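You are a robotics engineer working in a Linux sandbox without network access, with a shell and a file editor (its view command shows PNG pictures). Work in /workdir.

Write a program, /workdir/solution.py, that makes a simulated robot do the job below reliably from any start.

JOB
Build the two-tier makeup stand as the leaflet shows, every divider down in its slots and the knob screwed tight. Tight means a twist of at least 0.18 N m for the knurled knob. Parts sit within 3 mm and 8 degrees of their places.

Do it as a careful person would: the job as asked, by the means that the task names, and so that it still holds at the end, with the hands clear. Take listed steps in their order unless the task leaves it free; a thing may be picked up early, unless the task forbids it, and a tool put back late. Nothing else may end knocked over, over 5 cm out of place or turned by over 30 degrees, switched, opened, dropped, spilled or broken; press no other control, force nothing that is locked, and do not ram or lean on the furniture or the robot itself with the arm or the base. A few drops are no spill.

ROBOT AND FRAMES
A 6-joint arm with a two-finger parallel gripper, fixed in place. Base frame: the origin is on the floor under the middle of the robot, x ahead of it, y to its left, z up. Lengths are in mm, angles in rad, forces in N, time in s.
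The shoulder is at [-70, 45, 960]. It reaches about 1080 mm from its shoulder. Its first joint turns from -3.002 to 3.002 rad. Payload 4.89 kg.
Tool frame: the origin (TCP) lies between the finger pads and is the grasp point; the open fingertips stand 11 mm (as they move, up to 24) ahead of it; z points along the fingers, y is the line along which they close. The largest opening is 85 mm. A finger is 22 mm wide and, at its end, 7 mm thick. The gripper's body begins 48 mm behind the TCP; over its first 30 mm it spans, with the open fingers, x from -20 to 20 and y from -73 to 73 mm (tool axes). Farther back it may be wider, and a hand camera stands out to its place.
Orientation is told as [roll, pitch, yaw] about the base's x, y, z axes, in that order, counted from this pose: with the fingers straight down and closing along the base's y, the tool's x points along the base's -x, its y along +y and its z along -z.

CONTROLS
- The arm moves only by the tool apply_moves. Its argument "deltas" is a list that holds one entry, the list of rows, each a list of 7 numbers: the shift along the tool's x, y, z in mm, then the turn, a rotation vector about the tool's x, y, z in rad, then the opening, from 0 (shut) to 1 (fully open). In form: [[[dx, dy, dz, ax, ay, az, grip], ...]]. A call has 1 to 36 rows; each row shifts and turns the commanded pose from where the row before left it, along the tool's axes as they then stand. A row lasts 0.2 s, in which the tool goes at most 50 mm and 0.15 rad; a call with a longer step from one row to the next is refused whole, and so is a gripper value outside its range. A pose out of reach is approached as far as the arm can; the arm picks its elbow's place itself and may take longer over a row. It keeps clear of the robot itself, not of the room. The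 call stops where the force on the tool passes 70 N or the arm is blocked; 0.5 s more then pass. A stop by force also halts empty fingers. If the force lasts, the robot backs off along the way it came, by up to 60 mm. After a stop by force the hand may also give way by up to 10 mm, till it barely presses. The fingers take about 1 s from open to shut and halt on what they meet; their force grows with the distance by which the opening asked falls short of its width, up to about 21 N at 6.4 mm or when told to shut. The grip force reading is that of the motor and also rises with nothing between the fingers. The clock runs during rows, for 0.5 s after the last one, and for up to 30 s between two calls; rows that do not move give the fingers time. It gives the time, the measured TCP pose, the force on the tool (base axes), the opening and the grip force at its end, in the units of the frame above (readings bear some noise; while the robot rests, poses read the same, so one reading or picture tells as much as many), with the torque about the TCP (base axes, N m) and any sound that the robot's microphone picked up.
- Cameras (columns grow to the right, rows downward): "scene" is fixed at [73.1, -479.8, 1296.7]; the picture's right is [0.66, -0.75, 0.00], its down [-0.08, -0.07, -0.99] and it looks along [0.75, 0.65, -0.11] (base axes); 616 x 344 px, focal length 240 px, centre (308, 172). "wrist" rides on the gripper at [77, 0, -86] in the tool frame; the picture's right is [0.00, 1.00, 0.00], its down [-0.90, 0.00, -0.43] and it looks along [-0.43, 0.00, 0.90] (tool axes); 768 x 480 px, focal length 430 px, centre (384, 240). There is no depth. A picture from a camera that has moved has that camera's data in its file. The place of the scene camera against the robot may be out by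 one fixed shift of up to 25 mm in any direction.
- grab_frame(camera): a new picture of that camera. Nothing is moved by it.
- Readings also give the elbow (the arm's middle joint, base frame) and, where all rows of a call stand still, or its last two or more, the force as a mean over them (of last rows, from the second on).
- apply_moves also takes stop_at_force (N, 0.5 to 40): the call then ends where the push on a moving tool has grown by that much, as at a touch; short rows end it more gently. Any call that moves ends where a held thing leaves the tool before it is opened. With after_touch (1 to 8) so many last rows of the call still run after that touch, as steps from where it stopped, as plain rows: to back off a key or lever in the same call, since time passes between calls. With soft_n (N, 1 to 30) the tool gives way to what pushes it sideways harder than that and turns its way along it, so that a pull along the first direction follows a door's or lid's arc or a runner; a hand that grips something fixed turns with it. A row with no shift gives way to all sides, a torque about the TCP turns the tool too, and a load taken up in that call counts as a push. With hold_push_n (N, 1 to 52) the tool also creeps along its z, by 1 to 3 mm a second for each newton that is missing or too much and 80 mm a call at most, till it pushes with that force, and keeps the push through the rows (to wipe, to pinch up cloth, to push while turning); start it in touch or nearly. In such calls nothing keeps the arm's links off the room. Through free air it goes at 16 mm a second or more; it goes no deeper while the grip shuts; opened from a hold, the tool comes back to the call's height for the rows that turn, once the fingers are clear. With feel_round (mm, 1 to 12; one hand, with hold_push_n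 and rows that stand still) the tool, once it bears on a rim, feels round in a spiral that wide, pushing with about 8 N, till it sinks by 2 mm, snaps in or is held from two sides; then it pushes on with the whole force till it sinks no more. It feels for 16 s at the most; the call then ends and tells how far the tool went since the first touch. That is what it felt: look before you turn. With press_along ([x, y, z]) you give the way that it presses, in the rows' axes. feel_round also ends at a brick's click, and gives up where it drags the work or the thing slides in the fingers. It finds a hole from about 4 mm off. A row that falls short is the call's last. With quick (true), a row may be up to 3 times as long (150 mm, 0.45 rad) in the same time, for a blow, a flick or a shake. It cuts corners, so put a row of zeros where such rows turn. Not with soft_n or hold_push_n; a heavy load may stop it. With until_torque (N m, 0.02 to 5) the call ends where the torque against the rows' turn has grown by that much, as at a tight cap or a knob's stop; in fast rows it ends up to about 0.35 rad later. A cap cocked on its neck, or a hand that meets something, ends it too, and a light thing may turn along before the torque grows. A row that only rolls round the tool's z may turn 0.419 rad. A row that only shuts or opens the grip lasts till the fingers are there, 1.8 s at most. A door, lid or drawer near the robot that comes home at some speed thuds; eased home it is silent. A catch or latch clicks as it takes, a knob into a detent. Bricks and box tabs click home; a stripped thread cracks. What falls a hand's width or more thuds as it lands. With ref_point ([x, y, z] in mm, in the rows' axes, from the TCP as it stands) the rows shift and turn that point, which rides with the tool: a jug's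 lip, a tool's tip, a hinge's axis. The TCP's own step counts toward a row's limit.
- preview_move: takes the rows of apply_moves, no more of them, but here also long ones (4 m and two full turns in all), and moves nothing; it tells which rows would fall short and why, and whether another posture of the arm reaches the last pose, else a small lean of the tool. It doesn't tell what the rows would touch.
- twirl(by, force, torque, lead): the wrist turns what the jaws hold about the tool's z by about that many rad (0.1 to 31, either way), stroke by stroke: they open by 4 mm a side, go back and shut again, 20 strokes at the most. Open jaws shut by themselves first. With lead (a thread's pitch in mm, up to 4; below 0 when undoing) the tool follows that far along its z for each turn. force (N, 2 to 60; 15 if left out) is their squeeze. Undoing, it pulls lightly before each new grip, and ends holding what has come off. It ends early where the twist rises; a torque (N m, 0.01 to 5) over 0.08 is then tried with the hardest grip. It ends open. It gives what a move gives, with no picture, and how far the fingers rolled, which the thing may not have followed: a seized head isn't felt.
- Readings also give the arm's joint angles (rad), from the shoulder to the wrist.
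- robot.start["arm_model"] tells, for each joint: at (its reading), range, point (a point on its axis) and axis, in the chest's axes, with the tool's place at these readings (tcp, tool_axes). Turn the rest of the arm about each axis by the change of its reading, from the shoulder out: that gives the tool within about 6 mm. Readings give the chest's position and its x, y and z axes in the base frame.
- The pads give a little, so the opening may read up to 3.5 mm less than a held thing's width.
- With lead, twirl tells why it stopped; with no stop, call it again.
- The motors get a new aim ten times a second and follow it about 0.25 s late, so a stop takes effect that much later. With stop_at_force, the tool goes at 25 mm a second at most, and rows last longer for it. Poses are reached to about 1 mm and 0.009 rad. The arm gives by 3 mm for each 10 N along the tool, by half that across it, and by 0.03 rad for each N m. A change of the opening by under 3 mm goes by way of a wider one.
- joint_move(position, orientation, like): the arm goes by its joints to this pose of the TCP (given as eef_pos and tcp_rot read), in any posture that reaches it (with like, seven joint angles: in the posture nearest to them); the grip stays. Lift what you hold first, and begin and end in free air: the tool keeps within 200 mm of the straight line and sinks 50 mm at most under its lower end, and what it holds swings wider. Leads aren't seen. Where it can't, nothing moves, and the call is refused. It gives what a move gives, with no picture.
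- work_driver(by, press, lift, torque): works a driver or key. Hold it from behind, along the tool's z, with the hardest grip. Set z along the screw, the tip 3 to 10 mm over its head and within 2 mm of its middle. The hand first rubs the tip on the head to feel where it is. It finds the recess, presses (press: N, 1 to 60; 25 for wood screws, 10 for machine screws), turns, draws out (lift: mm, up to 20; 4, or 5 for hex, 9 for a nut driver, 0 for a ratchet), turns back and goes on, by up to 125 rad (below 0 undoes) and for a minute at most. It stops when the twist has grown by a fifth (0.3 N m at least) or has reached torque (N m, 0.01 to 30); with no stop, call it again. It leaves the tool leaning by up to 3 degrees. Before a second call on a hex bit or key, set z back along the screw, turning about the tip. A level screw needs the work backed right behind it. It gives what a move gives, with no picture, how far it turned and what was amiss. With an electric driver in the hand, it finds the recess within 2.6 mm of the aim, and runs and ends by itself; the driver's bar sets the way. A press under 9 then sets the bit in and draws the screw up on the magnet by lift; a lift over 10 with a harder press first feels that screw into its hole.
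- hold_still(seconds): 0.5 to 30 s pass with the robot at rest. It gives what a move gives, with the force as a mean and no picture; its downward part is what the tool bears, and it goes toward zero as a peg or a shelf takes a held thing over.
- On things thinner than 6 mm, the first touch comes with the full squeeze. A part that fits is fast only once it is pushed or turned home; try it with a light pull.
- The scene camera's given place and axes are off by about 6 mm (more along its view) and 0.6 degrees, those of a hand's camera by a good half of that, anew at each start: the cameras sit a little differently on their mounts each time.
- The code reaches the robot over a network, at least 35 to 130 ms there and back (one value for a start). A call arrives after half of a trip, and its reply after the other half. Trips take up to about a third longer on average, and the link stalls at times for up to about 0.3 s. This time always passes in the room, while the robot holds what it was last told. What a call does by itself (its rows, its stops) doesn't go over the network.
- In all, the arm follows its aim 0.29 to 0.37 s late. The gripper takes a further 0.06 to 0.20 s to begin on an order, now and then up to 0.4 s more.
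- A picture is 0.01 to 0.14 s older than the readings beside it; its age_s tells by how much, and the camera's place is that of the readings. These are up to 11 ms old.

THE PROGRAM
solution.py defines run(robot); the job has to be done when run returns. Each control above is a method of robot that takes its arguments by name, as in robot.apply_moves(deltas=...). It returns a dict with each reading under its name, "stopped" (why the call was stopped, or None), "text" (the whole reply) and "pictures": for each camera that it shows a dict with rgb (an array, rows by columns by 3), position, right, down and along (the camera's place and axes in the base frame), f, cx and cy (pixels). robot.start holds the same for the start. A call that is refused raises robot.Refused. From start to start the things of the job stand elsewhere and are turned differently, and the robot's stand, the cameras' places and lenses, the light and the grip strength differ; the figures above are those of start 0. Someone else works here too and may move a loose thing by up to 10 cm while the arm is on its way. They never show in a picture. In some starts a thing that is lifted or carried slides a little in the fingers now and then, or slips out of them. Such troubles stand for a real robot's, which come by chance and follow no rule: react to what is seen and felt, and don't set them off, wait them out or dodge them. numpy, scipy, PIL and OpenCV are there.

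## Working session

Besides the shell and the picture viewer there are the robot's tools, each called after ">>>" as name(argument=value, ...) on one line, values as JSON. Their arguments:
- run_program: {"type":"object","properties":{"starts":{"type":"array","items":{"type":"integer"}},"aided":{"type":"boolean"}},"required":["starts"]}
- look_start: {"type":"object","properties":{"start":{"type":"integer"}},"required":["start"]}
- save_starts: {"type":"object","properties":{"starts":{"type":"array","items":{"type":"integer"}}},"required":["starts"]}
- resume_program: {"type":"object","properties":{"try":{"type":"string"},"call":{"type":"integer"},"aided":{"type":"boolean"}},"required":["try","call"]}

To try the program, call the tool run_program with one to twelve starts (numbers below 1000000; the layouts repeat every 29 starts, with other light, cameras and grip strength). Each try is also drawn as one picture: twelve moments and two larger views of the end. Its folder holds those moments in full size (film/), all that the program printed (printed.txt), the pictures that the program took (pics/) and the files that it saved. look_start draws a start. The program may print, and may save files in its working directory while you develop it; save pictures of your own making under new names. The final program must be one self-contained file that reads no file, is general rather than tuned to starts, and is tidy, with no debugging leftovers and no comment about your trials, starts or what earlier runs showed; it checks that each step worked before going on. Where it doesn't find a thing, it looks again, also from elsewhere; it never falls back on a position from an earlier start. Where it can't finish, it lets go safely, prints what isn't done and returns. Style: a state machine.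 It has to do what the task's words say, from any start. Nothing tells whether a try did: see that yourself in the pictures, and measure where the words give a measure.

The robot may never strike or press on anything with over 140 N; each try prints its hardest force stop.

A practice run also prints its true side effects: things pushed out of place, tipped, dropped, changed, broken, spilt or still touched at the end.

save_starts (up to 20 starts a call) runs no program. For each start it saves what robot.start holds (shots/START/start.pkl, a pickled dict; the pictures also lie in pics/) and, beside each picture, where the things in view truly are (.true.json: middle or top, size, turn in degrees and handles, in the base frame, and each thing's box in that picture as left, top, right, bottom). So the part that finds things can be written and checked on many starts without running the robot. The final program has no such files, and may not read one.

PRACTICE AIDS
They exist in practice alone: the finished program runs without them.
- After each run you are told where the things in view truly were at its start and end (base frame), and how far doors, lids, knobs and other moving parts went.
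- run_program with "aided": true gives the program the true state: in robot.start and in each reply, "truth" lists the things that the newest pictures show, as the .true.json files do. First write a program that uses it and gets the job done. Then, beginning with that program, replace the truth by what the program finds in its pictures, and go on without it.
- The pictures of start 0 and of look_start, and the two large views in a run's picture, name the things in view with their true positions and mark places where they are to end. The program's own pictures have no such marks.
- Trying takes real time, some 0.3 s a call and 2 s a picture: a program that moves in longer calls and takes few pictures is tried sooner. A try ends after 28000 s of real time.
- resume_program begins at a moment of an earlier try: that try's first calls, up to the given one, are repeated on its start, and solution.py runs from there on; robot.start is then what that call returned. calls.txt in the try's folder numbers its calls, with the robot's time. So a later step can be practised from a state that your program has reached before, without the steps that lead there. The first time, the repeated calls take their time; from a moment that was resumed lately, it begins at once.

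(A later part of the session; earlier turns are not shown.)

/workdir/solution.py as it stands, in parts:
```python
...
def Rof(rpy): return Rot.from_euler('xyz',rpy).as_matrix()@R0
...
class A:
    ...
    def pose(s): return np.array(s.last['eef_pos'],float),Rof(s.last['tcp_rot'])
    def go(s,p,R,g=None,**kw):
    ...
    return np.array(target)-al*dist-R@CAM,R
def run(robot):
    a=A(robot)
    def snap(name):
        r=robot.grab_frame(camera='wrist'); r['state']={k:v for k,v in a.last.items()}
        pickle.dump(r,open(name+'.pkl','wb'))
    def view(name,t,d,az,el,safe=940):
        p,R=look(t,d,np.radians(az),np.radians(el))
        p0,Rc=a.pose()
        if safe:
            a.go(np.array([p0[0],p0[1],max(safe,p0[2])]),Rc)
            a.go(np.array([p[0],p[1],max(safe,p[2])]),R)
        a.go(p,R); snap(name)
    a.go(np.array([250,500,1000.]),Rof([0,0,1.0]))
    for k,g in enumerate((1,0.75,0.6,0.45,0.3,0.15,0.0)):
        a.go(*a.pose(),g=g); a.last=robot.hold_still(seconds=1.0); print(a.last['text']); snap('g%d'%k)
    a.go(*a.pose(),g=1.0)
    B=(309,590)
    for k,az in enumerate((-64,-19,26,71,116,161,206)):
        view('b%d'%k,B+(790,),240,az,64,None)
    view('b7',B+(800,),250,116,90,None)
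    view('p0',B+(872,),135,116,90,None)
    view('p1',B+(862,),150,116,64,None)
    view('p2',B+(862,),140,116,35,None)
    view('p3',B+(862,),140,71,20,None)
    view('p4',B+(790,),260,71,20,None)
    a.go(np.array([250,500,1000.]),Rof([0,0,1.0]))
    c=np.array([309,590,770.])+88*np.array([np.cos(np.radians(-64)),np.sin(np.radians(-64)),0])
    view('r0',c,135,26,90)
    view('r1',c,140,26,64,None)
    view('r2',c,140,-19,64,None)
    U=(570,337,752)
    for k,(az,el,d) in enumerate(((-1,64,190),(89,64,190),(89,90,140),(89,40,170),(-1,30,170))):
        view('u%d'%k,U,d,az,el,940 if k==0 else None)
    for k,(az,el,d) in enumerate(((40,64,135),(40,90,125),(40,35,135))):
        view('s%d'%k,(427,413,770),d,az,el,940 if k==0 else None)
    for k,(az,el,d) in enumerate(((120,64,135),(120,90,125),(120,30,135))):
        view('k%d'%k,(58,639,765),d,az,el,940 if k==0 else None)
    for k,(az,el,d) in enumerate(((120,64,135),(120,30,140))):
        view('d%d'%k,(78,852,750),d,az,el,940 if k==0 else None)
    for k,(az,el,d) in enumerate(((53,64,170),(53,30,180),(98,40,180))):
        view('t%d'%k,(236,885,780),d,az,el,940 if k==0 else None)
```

View /workdir/tmp/a.png

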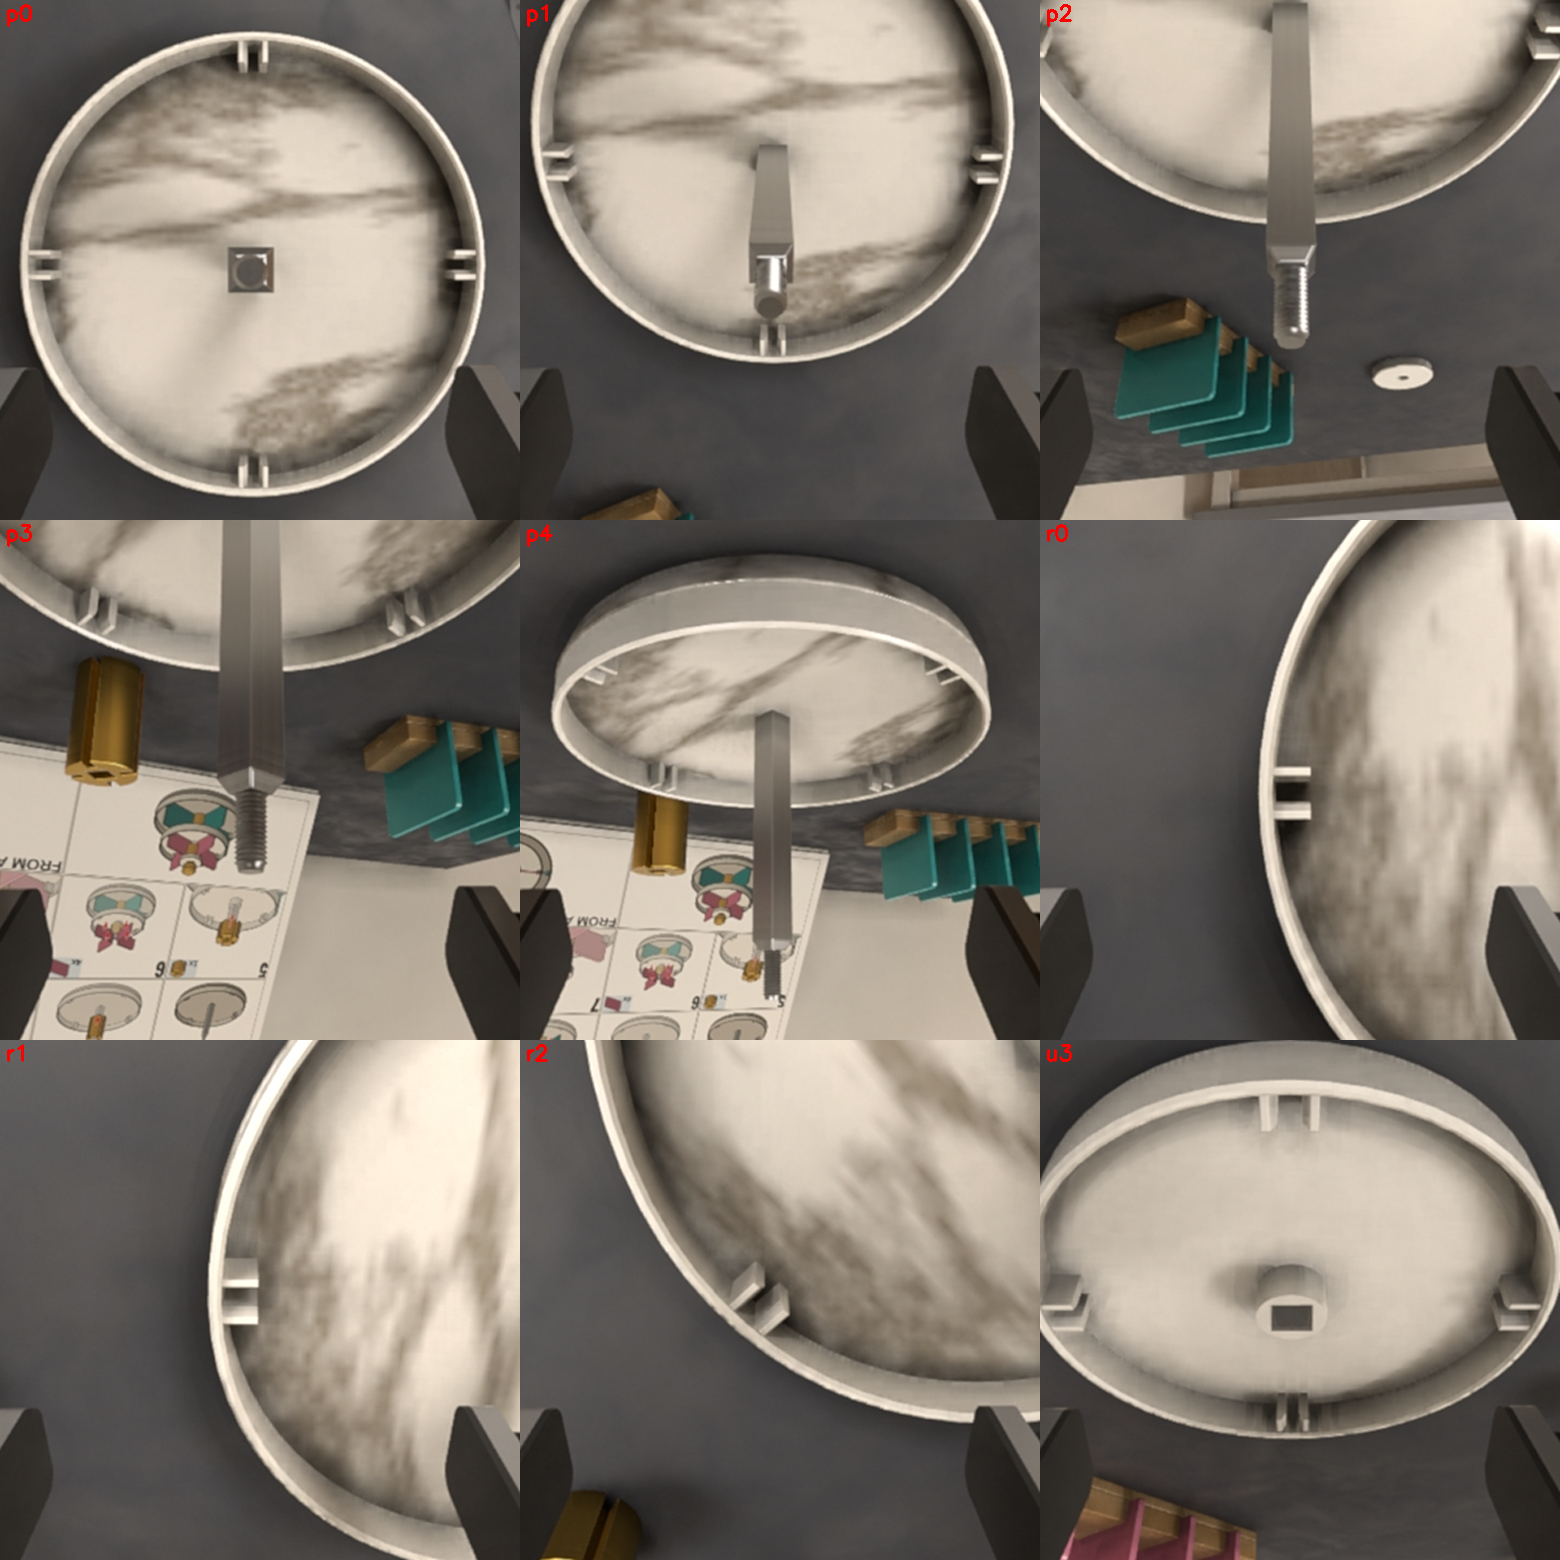

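View /workdir/tmp/b.png

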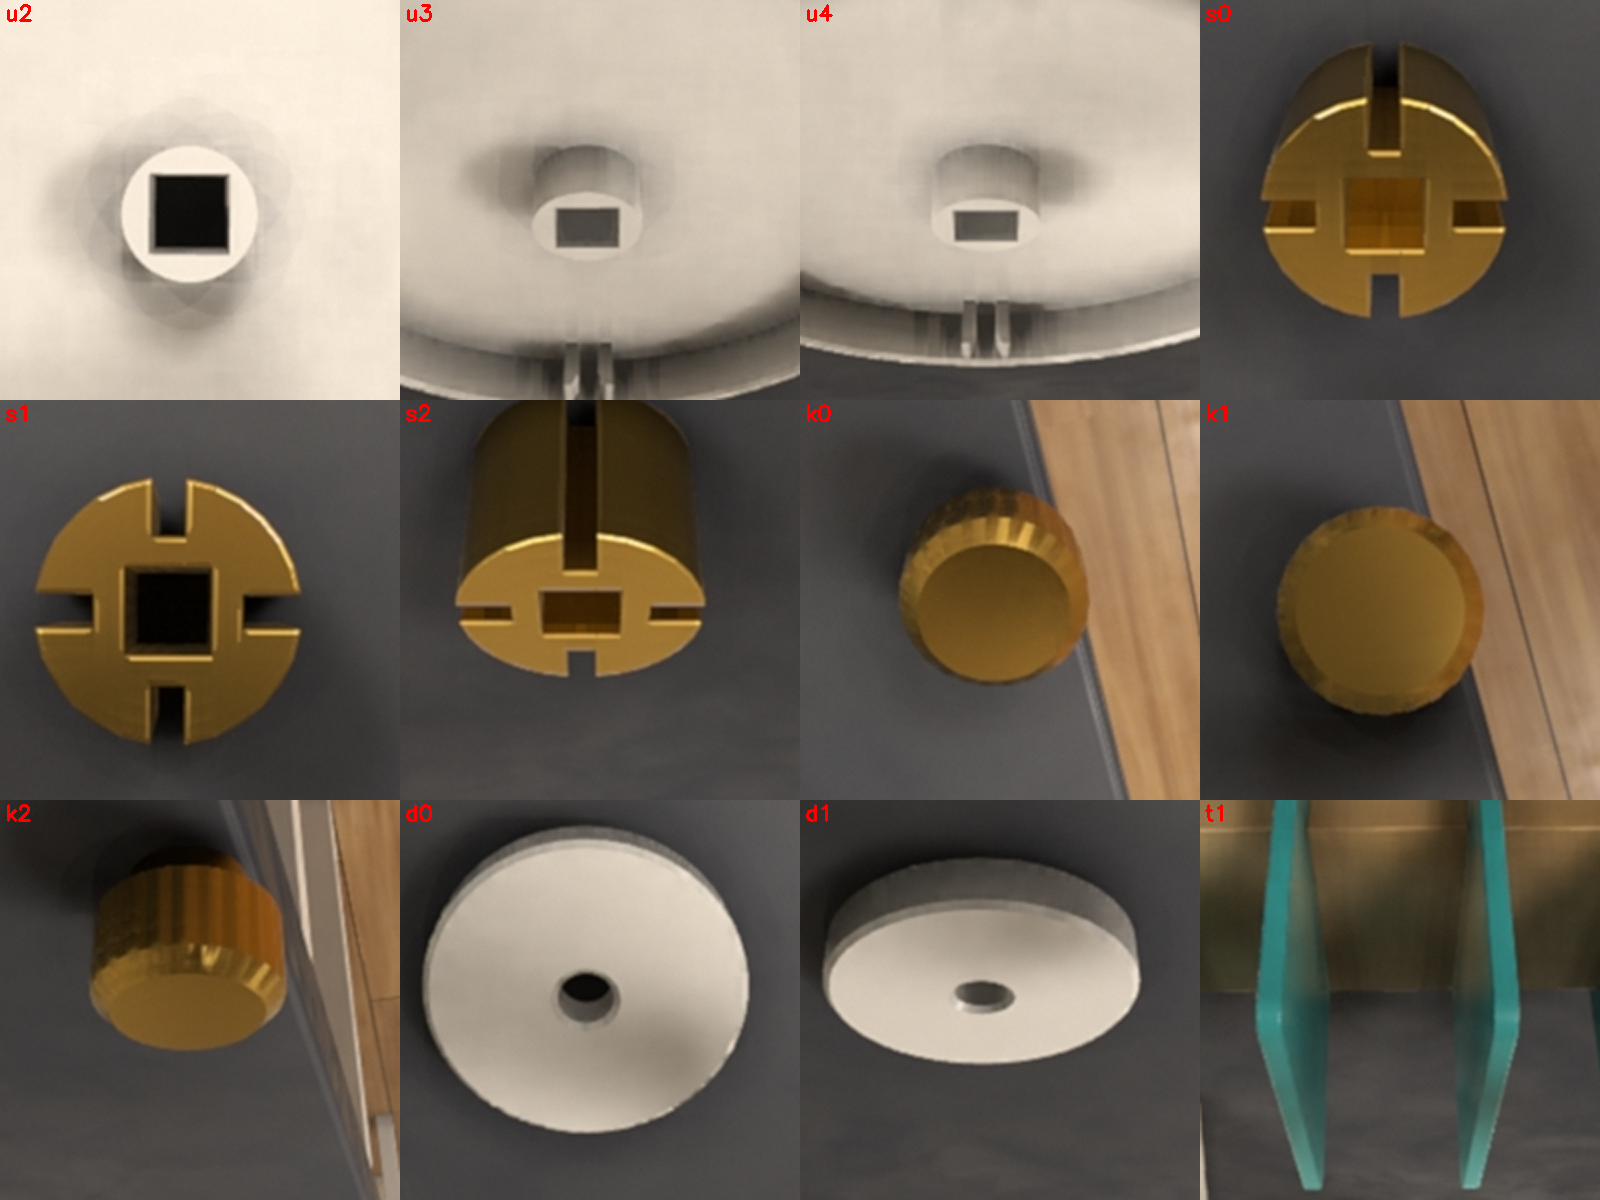

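View /workdir/tmp/c.png

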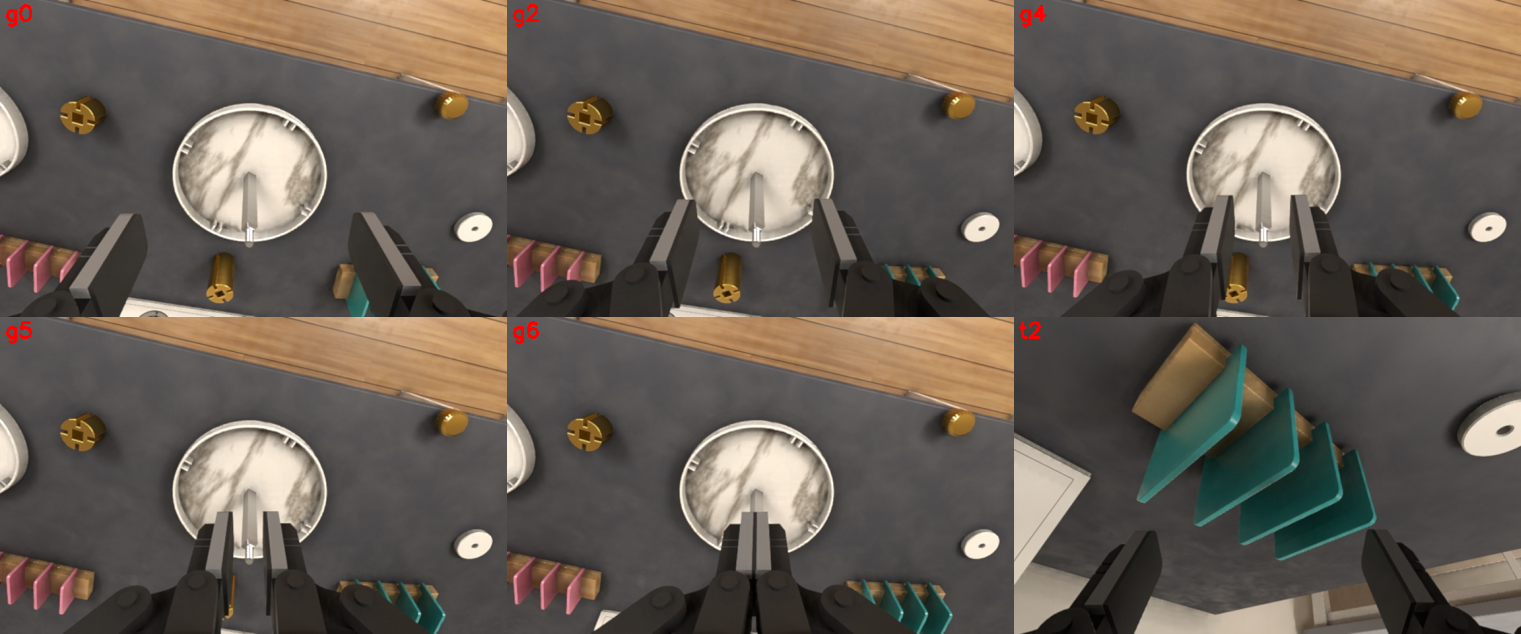

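```bash
cd /workdir; cat > tmp/ba.py <<'E'
import pickle,numpy as np,cv2
from scipy.spatial.transform import Rotation as Rot
from scipy.optimize import least_squares
from scipy.ndimage import map_coordinates,gaussian_filter1d
from PIL import Image
np.set_printoptions(precision=3,suppress=True,linewidth=200)
def load(run,n):
    p=pickle.load(open(f'{run}/{n}.pkl','rb'))['pictures']['wrist']
    R=np.array([p['right'],p['down'],p['along']]).T
    U,_,V=np.linalg.svd(R)
    return dict(n=n,rgb=p['rgb'],g=p['rgb'].astype(np.float32).mean(2),R=U@V,t=np.array(p['position']),f=p['f'])
def proj(v,cal,P):
    R=v['R']@Rot.from_rotvec(cal[3:6]*1e-3).as_matrix(); t=v['t']+v['R']@cal[:3]
    q=(P-t)@R; x=q[:,:2]/q[:,2:]
    x=x*(1+cal[7]*1e-2*(x**2).sum(1,keepdims=True))
    return x*(v['f']+cal[6])+[383.5+cal[8],239.5+cal[9]]
def ray(v,cal,uv):
    R=v['R']@Rot.from_rotvec(cal[3:6]*1e-3).as_matrix(); t=v['t']+v['R']@cal[:3]
    x=(np.atleast_2d(uv)-[383.5+cal[8],239.5+cal[9]])/(v['f']+cal[6]); x0=x.copy()
    for i in range(5): x=x0/(1+cal[7]*1e-2*(x**2).sum(1,keepdims=True))
    return t,np.c_[x,np.ones(len(x))]@R.T
def circ(c,r,a): return np.c_[c[0]+r*np.cos(a),c[1]+r*np.sin(a),c[2]+0*a]
def search(v,uv,n,w,pol=-1):
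    s=np.arange(-w-2,w+2.01,0.25)
    P=uv[:,None]+n[:,None]*s[None,:,None]
    I=map_coordinates(v['g'],[P[...,1],P[...,0]],order=3,mode='nearest')
    G=pol*gaussian_filter1d(I,2,axis=1,order=1)*4
    G[:,:8]=0;G[:,-8:]=0
    k=G.argmax(1).clip(1,len(s)-2);i=np.arange(len(k));a,b,c=G[i,k-1],G[i,k],G[i,k+1]
    d=s[k]+0.25*0.5*(a-c)/np.minimum(a-2*b+c,-1e-6)
    ok=(b>10)&(uv[:,0]>8)&(uv[:,0]<760)&(uv[:,1]>8)&(uv[:,1]<472)&(np.abs(d)<w-0.3)
    ok&=~((uv[:,1]>295)&((uv[:,0]<240)|(uv[:,0]>505)))
    return uv+n*d[:,None],ok
if __name__=='__main__':
    run='runs/005_start2'
    objs={'base':([309,590,772,97],['b%d'%i for i in range(8)]+['p0','p1','r0','r1','r2','g0']),
          'tier':([570,337,758,76],['u0','u1','u2','u3'])}
    V={n:load(run,n) for o in objs.values() for n in o[1]}
    for free in ([0,1,2,3,4,5],[0,1,2,3,4,5,6],[0,1,2,3,4,5,6,7],list(range(10))):
        cal=np.zeros(10); X=np.array([o[0] for o in objs.values()],float)
        A=np.linspace(0,2*np.pi,180,endpoint=False)
        for w in (16,10,6,3,2,2):
            obs=[]
            for k,(nm,o) in enumerate(objs.items()):
                for n in o[1]:
                    v=V[n];uv=proj(v,cal,circ(X[k],X[k][3],A));t=proj(v,cal,circ(X[k],X[k][3],A+1e-3))-uv
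                    nn=np.c_[t[:,1],-t[:,0]];nn/=np.linalg.norm(nn,axis=1,keepdims=True)
                    o2=proj(v,cal,circ(X[k],X[k][3]+1,A))-uv;nn*=np.sign((nn*o2).sum(1))[:,None]
                    m,ok=search(v,uv,nn,w)
                    if w<=3: # silhouette side only
                        ok&=((v['t'][:2]-X[k][:2])@np.array([np.cos(A),np.sin(A)]))<X[k][3]
                    obs.append((k,v,A[ok],m[ok],nn[ok]))
            def res(x,split=False):
                c=cal.copy();c[free]=x[:len(free)];Y=x[len(free):].reshape(-1,4)
                r=[((proj(v,c,circ(Y[k],Y[k][3],a))-m)*nn).sum(1) for k,v,a,m,nn in obs]
                return r if split else np.concatenate(r)
            s=least_squares(res,np.r_[cal[free],X.ravel()],loss='cauchy',f_scale=w/6)
            cal[free]=s.x[:len(free)];X=s.x[len(free):].reshape(-1,4)
        print(cal,X,np.sqrt(np.mean(s.fun**2)),np.median(abs(s.fun)))
        print([(o[1]['n'],len(r),round(float(np.std(r)),2),round(float(np.mean(r)),2)) for o,r in zip(obs,res(s.x,True))])
        print(np.sqrt(np.diag(np.linalg.inv(s.jac.T@s.jac)))*0.2)
E
python3 tmp/ba.py
```

```text
[ 2.093 -2.262  3.099 -1.622  4.89   3.061  0.     0.     0.     0.   ] [[308.974 590.056 771.96   96.983]
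 [569.914 337.577 757.928  74.993]] 0.3289184792765761 0.1724166626937813
[('b0', 152, 0.3, 0.04), ('b1', 153, 0.2, 0.04), ('b2', 151, 0.26, -0.07), ('b3', 151, 0.21, -0.08), ('b4', 152, 0.31, -0.13), ('b5', 150, 0.33, -0.05), ('b6', 150, 0.24, -0.06), ('b7', 173, 0.41, 0.01), ('p0', 155, 0.24, 0.19), ('p1', 141, 0.19, 0.05), ('r0', 46, 0.48, 0.45), ('r1', 40, 0.35, 0.04), ('r2', 45, 0.22, -0.04), ('g0', 122, 0.21, -0.28), ('u0', 138, 0.15, 0.06), ('u1', 134, 0.12, -0.09), ('u2', 99, 0.32, 0.27), ('u3', 110, 0.39, -0.53)]
[0.026 0.029 0.066 0.114 0.102 0.196 0.007 0.007 0.033 0.024 0.01  0.011 0.03  0.025]
[ 2.27  -2.199  2.158 -1.656  4.191  3.468  1.82   0.     0.     0.   ] [[308.97  590.057 771.987  96.948]
 [569.875 337.568 758.079  75.035]] 0.3160123210292601 0.16612190065048021
[('b0', 152, 0.3, 0.06), ('b1', 153, 0.21, 0.05), ('b2', 151, 0.25, -0.06), ('b3', 151, 0.22, -0.06), ('b4', 152, 0.33, -0.12), ('b5', 150, 0.33, -0.04), ('b6', 150, 0.25, -0.04), ('b7', 173, 0.34, 0.09), ('p0', 155, 0.24, 0.19), ('p1', 141, 0.2, -0.01), ('r0', 46, 0.61, 0.44), ('r1', 40, 0.42, -0.13), ('r2', 45, 0.36, -0.28), ('g0', 122, 0.17, -0.13), ('u0', 138, 0.15, 0.12), ('u1', 134, 0.12, -0.03), ('u2', 100, 0.21, 0.07), ('u3', 110, 0.33, -0.5)]
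[0.028 0.031 0.081 0.12  0.107 0.21  0.133 0.007 0.007 0.035 0.025 0.011 0.011 0.03  0.025]
[ 2.259 -2.19   1.757 -1.633  4.211  3.492  1.939  0.476  0.     0.   ] [[308.968 590.058 772.018  96.992]
 [569.877 337.567 758.096  75.116]] 0.31691884430766387 0.16410559243986872
[('b0', 152, 0.3, 0.05), ('b1', 153, 0.21, 0.04), ('b2', 151, 0.25, -0.06), ('b3', 151, 0.23, -0.07), ('b4', 152, 0.33, -0.13), ('b5', 150, 0.33, -0.04), ('b6', 150, 0.25, -0.05), ('b7', 173, 0.34, 0.09), ('p0', 155, 0.24, 0.19), ('p1', 141, 0.18, 0.02), ('r0', 46, 0.62, 0.45), ('r1', 40, 0.42, -0.14), ('r2', 45, 0.3, -0.24), ('g0', 122, 0.17, -0.12), ('u0', 138, 0.15, 0.12), ('u1', 135, 0.12, -0.03), ('u2', 100, 0.21, 0.07), ('u3', 110, 0.35, -0.52)]
[0.028 0.031 0.192 0.121 0.106 0.207 0.142 0.2   0.007 0.007 0.036 0.032 0.011 0.011 0.031 0.042]
[  2.457  -2.432   3.435 -10.21   -0.464   3.004   2.239  -1.246  -1.989   3.86 ] [[308.98  590.06  771.685  96.59 ]
 [569.87  337.591 757.747  74.701]] 0.2875023072358396 0.17260731010456035
[('b0', 152, 0.26, 0.09), ('b1', 153, 0.19, 0.07), ('b2', 151, 0.23, -0.03), ('b3', 150, 0.22, -0.02), ('b4', 151, 0.3, -0.09), ('b5', 150, 0.31, -0.02), ('b6', 151, 0.25, -0.03), ('b7', 173, 0.39, -0.04), ('p0', 155, 0.25, 0.04), ('p1', 141, 0.17, 0.09), ('r0', 46, 0.37, 0.16), ('r1', 39, 0.39, -0.11), ('r2', 45, 0.39, -0.21), ('g0', 122, 0.23, -0.23), ('u0', 138, 0.15, 0.15), ('u1', 134, 0.12, -0.01), ('u2', 99, 0.17, -0.0), ('u3', 109, 0.31, -0.37)]
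[0.044 0.032 0.209 0.647 0.863 0.223 0.183 0.208 0.368 0.292 0.007 0.007 0.043 0.047 0.012 0.011 0.038 0.05 ]
```

```bash
cd /workdir; cat > tmp/geo.py <<'E'
import sys;sys.path.insert(0,'tmp')
from ba import *
cal=np.array([2.093,-2.262,3.099,-1.622,4.89,3.061,0,0,0,0]);run='runs/005_start2'
def rect(n,o,ex,ey,xr,yr,S,step=2,lab=''):
    v=load(run,n);o,ex,ey=map(lambda a:np.array(a,float),(o,ex,ey))
    xs=np.arange(xr[0],xr[1],1/S);ys=np.arange(yr[1],yr[0],-1/S);X,Y=np.meshgrid(xs,ys)
    uv=proj(v,cal,o+X.reshape(-1,1)*ex+Y.reshape(-1,1)*ey).reshape(*X.shape,2).astype(np.float32)
    a=cv2.remap(v['rgb'],uv[...,0],uv[...,1],cv2.INTER_CUBIC);b=a.copy()
    for x in range(int(np.ceil(xr[0]/step))*step,int(xr[1])+1,step):
        u=int(round((x-xr[0])*S));cv2.line(b,(u,0),(u,9999),(255,0,0) if x%10==0 else (0,120,255),1)
        if x%10==0:cv2.putText(a,str(x),(u+2,30),0,0.45,(255,0,0));cv2.putText(b,str(x),(u+2,30),0,0.45,(255,0,0))
    for y in range(int(np.ceil(yr[0]/step))*step,int(yr[1])+1,step):
        u=int(round((yr[1]-y)*S));cv2.line(b,(0,u),(9999,u),(255,0,0) if y%10==0 else (0,120,255),1)
        if y%10==0:cv2.putText(a,str(y),(2,u-2),0,0.45,(255,0,0));cv2.putText(b,str(y),(2,u-2),0,0.45,(255,0,0))
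    a=cv2.addWeighted(a,.65,b,.35,0);cv2.putText(a,n+lab,(5,14),0,0.5,(255,255,0));return a
def d(a): a=np.radians(a);return np.array([np.cos(a),np.sin(a),0])
def save(rows,f):
    rr=[]
    for r in rows:
        H=max(a.shape[0] for a in r);rr.append(np.hstack([np.pad(a,((0,H-a.shape[0]),(0,4),(0,0))) for a in r]))
    W=max(a.shape[1] for a in rr);Image.fromarray(np.vstack([np.pad(a,((0,4),(0,W-a.shape[1]),(0,0))) for a in rr])).save(f)
if __name__=='__main__':
    B=np.array([308.97,590.06,0]);Z=[0,0,1];U=np.array([569.9,337.57,0])
    save([[rect('p3',B,d(-19),Z,(-12,12),(852,886),14),rect('p2',B-d(116)*5.6,d(26),Z,(-12,12),(852,886),14),rect('p0',B+[0,0,860],d(26),d(116),(-12,12),(-17,17),14),rect('p2',B-d(116)*5.6,d(26),Z,(-12,12),(742,776),14)],
      [rect('r0',B+[0,0,770],d(-64),d(26),(78,100),(-12,12),16),rect('r1',B+[0,0,770],d(-64),d(26),(78,100),(-12,12),16),rect('p3',B+d(116)*86,d(26),Z,(-12,12),(750,774),16),rect('u2',U+[0,0,754],d(89),d(179),(-12,12),(-12,12),16)],
      [rect('u4',U+d(-1)*63,d(89),Z,(-12,12),(738,762),16),rect('u4',U-d(-1)*6,d(89),Z,(-12,12),(738,762),16),rect('u1',U+[0,0,756],d(-1),d(89),(56,78),(-12,12),16),rect('s1',[427,413,770],d(40),d(130),(-20,20),(-20,20),9.6)]],'tmp/a.png')
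E
python3 tmp/geo.py
```

```text
(no output)
```

View /workdir/tmp/a.png

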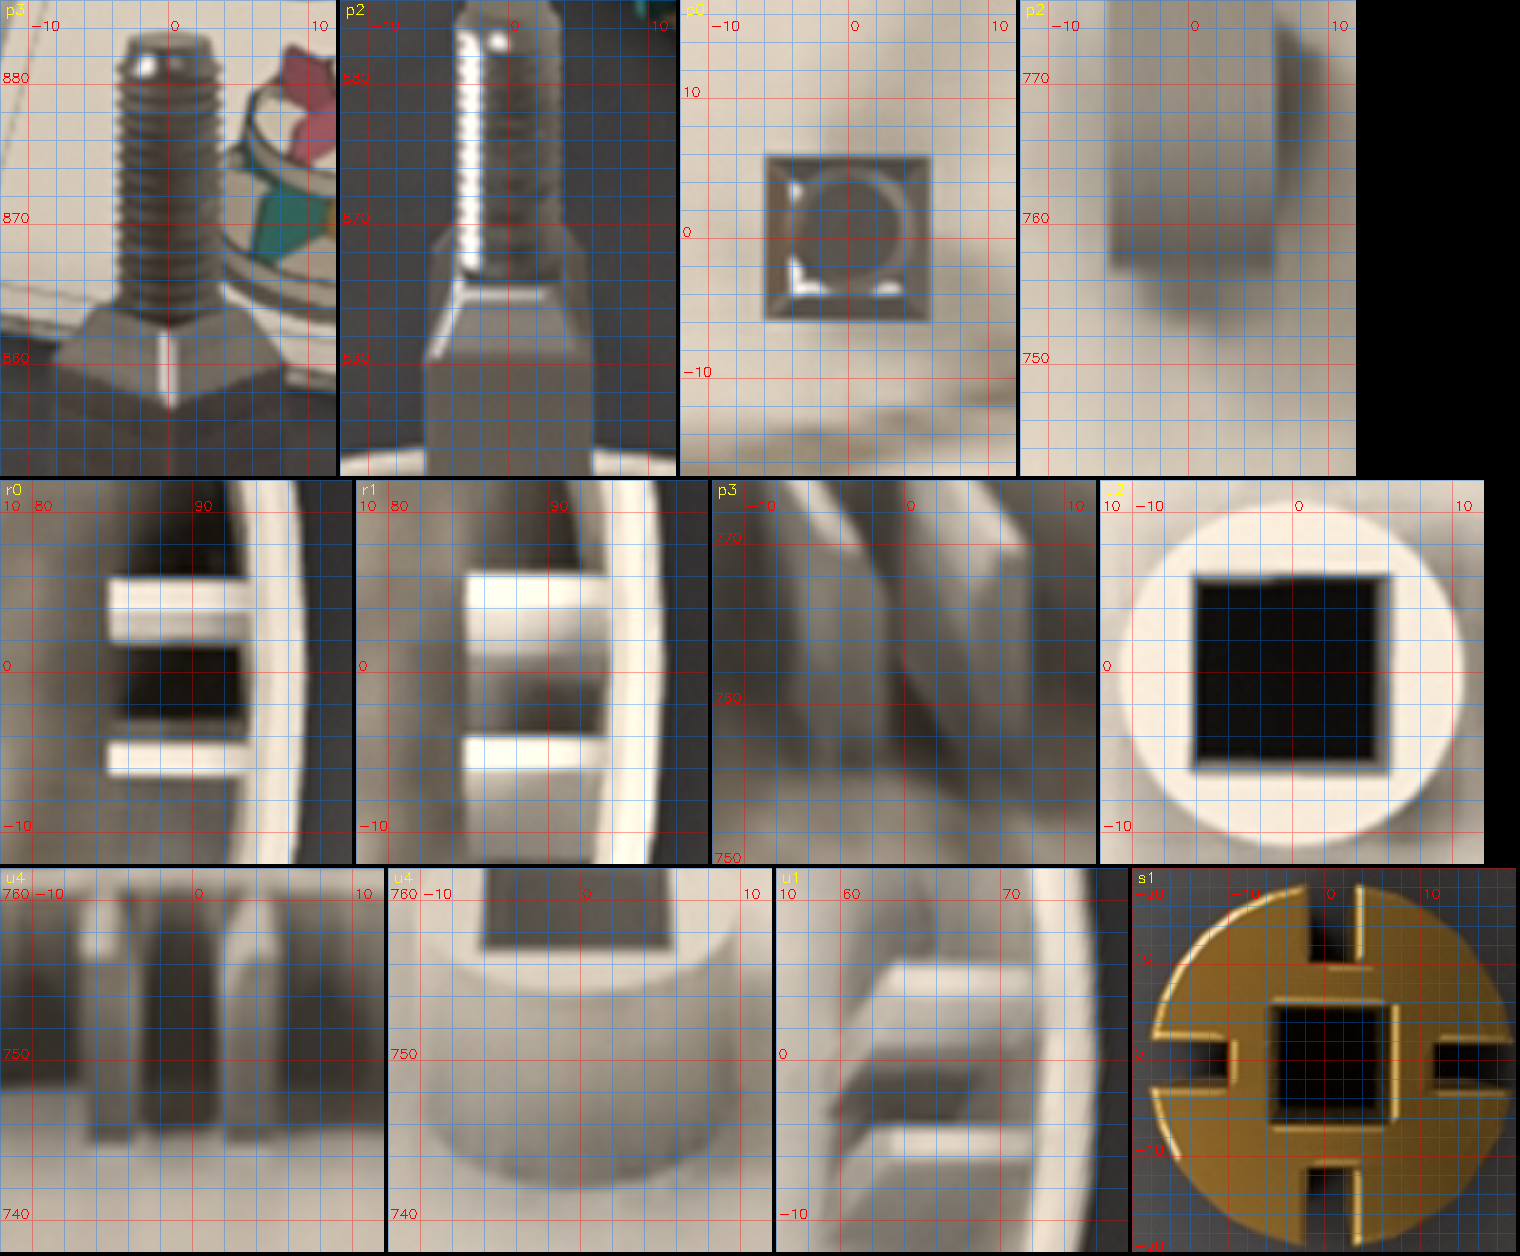

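```bash
cd /workdir; python3 - <<'E'
s=open('solution.py').read()
i=s.index("def run(")
s=s[:i]+'''def run(robot):
    a=A(robot)
    a.go(np.array([400,500,1000.]),Rof([0,0,1.0]))
    def mv(rows,**kw):
        p0,Rr=a.pose(); t0=a.last['clock']
        a.last=robot.apply_moves(deltas=[[list(map(float,r))+[1.0] for r in rows]],**kw)
        p1,R1=a.pose()
        cmd=np.sum(rows,0)
        print('cmd',np.round(cmd[:3],2),np.round(cmd[3:]*1e3,1),'got',np.round(Rr.T@(p1-p0),2),np.round(Rot.from_matrix(Rr.T@R1).as_rotvec()*1e3,1),'F',a.last['ft_force'],a.last['moment'],'dt',round(a.last['clock']-t0,2),a.last['stopped'],kw)
    Z=[0]*6
    for i in range(3): mv([Z])
    for i in range(6): mv([[.2,0,0,0,0,0]])
    for i in range(6): mv([[-.2,0,0,0,0,0]])
    for i in range(4): mv([[0,.5,0,0,0,0]])
    for i in range(4): mv([[0,-.5,0,0,0,0]])
    for i in range(3): mv([[0,0,0,.003,0,0]])
    for i in range(3): mv([[0,0,0,0,0,.003]])
    for i in range(3): mv([[0,0,0,0,0,-.003]])
    for i in range(6): mv([[0,0,10,0,0,0]])
    for i in range(3): mv([Z])
    for i in range(6): mv([[0,0,-10,0,0,0]])
    for i in range(4): mv([[0,0,3,0,0,0]],stop_at_force=3)
    mv([[0,0,-12,0,0,0]])
    for i in range(3):
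        mv([[0,0,30,0,0,0]]*2);mv([Z]);mv([[0,0,-30,0,0,0]]*2);mv([Z])
    for i in range(2):
        mv([[0,0,5,0,0,0]]*12,stop_at_force=3);mv([Z]);mv([[0,0,-5,0,0,0]]*12,stop_at_force=3);mv([Z])
    for i in range(3):
        mv([[30,0,0,0,0,0.1]]*2);mv([Z]*3);mv([[-30,0,0,0,0,-0.1]]*2);mv([Z]*3)
    for i in range(3):
        a.last=robot.hold_still(seconds=1); print(a.last['eef_pos'],a.last['ft_force'],a.last['moment'])
    print(robot.preview_move(deltas=[[[0,0,10,0,0,0,1],[-600,0,0,0,0,0,1]]]))
'''
open('solution.py','w').write(s)
E
```

```text
(no output)
```

>>> run_program(starts=[2])

```text
start 2: the program ran to its end; ended at 96 s after 89 calls; force stops 0; side effects: none; picture: runs/006_start2/film.png
truly, at the start (base frame, mm): stand base middle [309.0, 590.0, 811.0], turned -64.0 degrees; tall hub middle [435.0, 706.0, 771.0], turned 80.0 degrees; short hub middle [427.0, 413.0, 755.0], turned -140.0 degrees; upper tier middle [570.0, 337.0, 749.0], turned 89.0 degrees; tall divider middle [193.0, 918.0, 776.0], turned 53.0 degrees; tall divider middle [221.0, 896.0, 776.0], turned 53.0 degrees; tall divider middle [250.0, 874.0, 776.0], turned 53.0 degrees; tall divider middle [279.0, 853.0, 776.0], turned 53.0 degrees; short divider middle [632.0, 578.0, 766.0], turned 39.0 degrees; short divider middle [655.0, 550.0, 766.0], turned 39.0 degrees; short divider middle [678.0, 522.0, 766.0], turned 39.0 degrees; short divider middle [701.0, 494.0, 766.0], turned 39.0 degrees; top disc middle [78.0, 852.0, 744.0], turned 143.0 degrees; knurled knob middle [58.0, 639.0, 752.0], turned 119.0 degrees; divider holder middle [236.0, 885.0, 749.0], turned -37.0 degrees
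truly, at the end (base frame, mm): stand base middle [309.0, 590.0, 811.0], turned -64.0 degrees; tall hub middle [435.0, 706.0, 771.0], turned 80.0 degrees; short hub middle [427.0, 413.0, 755.0], turned -140.0 degrees; upper tier middle [570.0, 337.0, 749.0], turned 89.0 degrees; tall divider middle [193.0, 918.0, 776.0], turned 53.0 degrees; tall divider middle [221.0, 896.0, 776.0], turned 53.0 degrees; tall divider middle [250.0, 874.0, 776.0], turned 53.0 degrees; tall divider middle [279.0, 853.0, 776.0], turned 53.0 degrees; short divider middle [632.0, 578.0, 766.0], turned 39.0 degrees; short divider middle [655.0, 550.0, 766.0], turned 39.0 degrees; short divider middle [678.0, 522.0, 766.0], turned 39.0 degrees; short divider middle [701.0, 494.0, 766.0], turned 39.0 degrees; top disc middle [78.0, 852.0, 744.0], turned 143.0 degrees; knurled knob middle [58.0, 639.0, 752.0], turned 119.0 degrees; divider holder middle [666.0, 536.0, 749.0], turned -51.0 degrees; leaflet middle [585.0, 862.0, 873.0], turned -46.0 degrees
9] [-0.01, 0.01, 0.0] dt 3.1 None {'stop_at_force': 3}
cmd [0 0 0] [0. 0. 0.] got [ 0.  -0.  -0.3] [0. 0. 0.] F [-0.8, 0.7, 0.0] [-0.05, -0.02, 0.03] dt 0.8 None {}
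cmd [  0   0 -60] [0. 0. 0.] got [ 1.9e-01  5.0e-02 -6.0e+01] [-0. -2.  0.] F [0.1, -1.1, -0.2] [-0.01, 0.03, -0.03] dt 3.1 None {'stop_at_force': 3}
cmd [0 0 0] [0. 0. 0.] got [-0.03  0.14 -0.1 ] [ 0.  2. -0.] F [0.2, 0.5, 0.0] [0.03, 0.0, 0.0] dt 0.9 None {}
cmd [60.  0.  0.] [  0.   0. 200.] got [ 6.003e+01  1.990e+00 -1.000e-02] [ -1.5  -3.8 193. ] F [0.3, 0.8, -0.1] [-0.01, 0.03, -0.03] dt 1.1 None {}
cmd [0 0 0] [0. 0. 0.] got [-0.28 -0.    0.4 ] [ 2.  3. -0.] F [-0.7, 0.5, 0.5] [0.02, -0.01, -0.02] dt 1.3 None {}
cmd [-60.   0.   0.] [   0.    0. -200.] got [-60.59   3.04   0.1 ] [   0.2    4.6 -194. ] F [0.1, 0.1, -0.2] [0.01, -0.01, -0.01] dt 1.1 None {}
cmd [0 0 0] [0. 0. 0.] got [ 0.  -0.  -0.4] [-0. -2.  2.] F [0.0, 0.1, 0.8] [0.0, -0.01, 0.02] dt 1.3 None {}
cmd [60.  0.  0.] [  0.   0. 200.] got [60.56  3.49  0.6 ] [ -2.   -2.8 191. ] F [-0.1, -0.2, -0.1] [-0.02, 0.02, 0.0] dt 1.2 None {}
cmd [0 0 0] [0. 0. 0.] got [-0.21 -0.07  0.1 ] [0. 2. 8.] F [-0.8, -0.6, 0.6] [0.0, 0.02, 0.0] dt 1.3 None {}
cmd [-60.   0.   0.] [   0.    0. -200.] got [-59.65   3.82  -1.32] [   2.5    3.7 -206. ] F [-0.2, -1.1, 0.0] [-0.04, 0.01, -0.03] dt 1.1 None {}
cmd [0 0 0] [0. 0. 0.] got [ 0.41  0.09 -0.1 ] [-0. -4.  2.] F [0.0, 0.5, 0.3] [-0.01, 0.01, 0.01] dt 1.3 None {}
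cmd [60.  0.  0.] [  0.   0. 200.] got [60.74  2.24  0.25] [ -3.8  -3.  199. ] F [0.4, -0.4, 0.2] [0.01, 0.0, -0.03] dt 1.0 None {}
cmd [0 0 0] [0. 0. 0.] got [-0.22  0.21  0.1 ] [ 2.  3. -2.] F [1.4, 0.4, -0.8] [0.01, 0.0, -0.01] dt 1.3 None {}
cmd [-60.   0.   0.] [   0.    0. -200.] got [-60.3    2.76  -0.31] [   0.3    2.  -195. ] F [0.0, -0.3, -0.1] [-0.01, 0.0, -0.01] dt 1.1 None {}
cmd [0 0 0] [0. 0. 0.] got [-0.11 -0.17  0.3 ] [-0. -2.  2.] F [-0.5, -0.7, 0.2] [0.0, 0.0, -0.03] dt 1.3 None {}
[413.9, 488.5, 1000.1] [-0.7, -1.2, 0.3] [-0.01, -0.01, 0.01]
[413.9, 488.5, 1000.1] [-0.5, 0.3, 1.0] [0.0, 0.03, 0.0]
[413.9, 488.5, 1000.1] [-1.1, 0.5, 0.7] [0.02, -0.03, -0.03]
{'stopped': None, 'text': 'would fall short: row 2 (row 2: joint 3 at its end (1 is at the shoulder); short by 322.0 mm and 0.0 rad; no clear posture reaches the last pose from here)', 'would fall short': 'row 2 (row 2: joint 3 at its end (1 is at the shoulder); short by 322.0 mm and 0.0 rad; no clear posture reaches the last pose from here)', 'pictures': {}}
```

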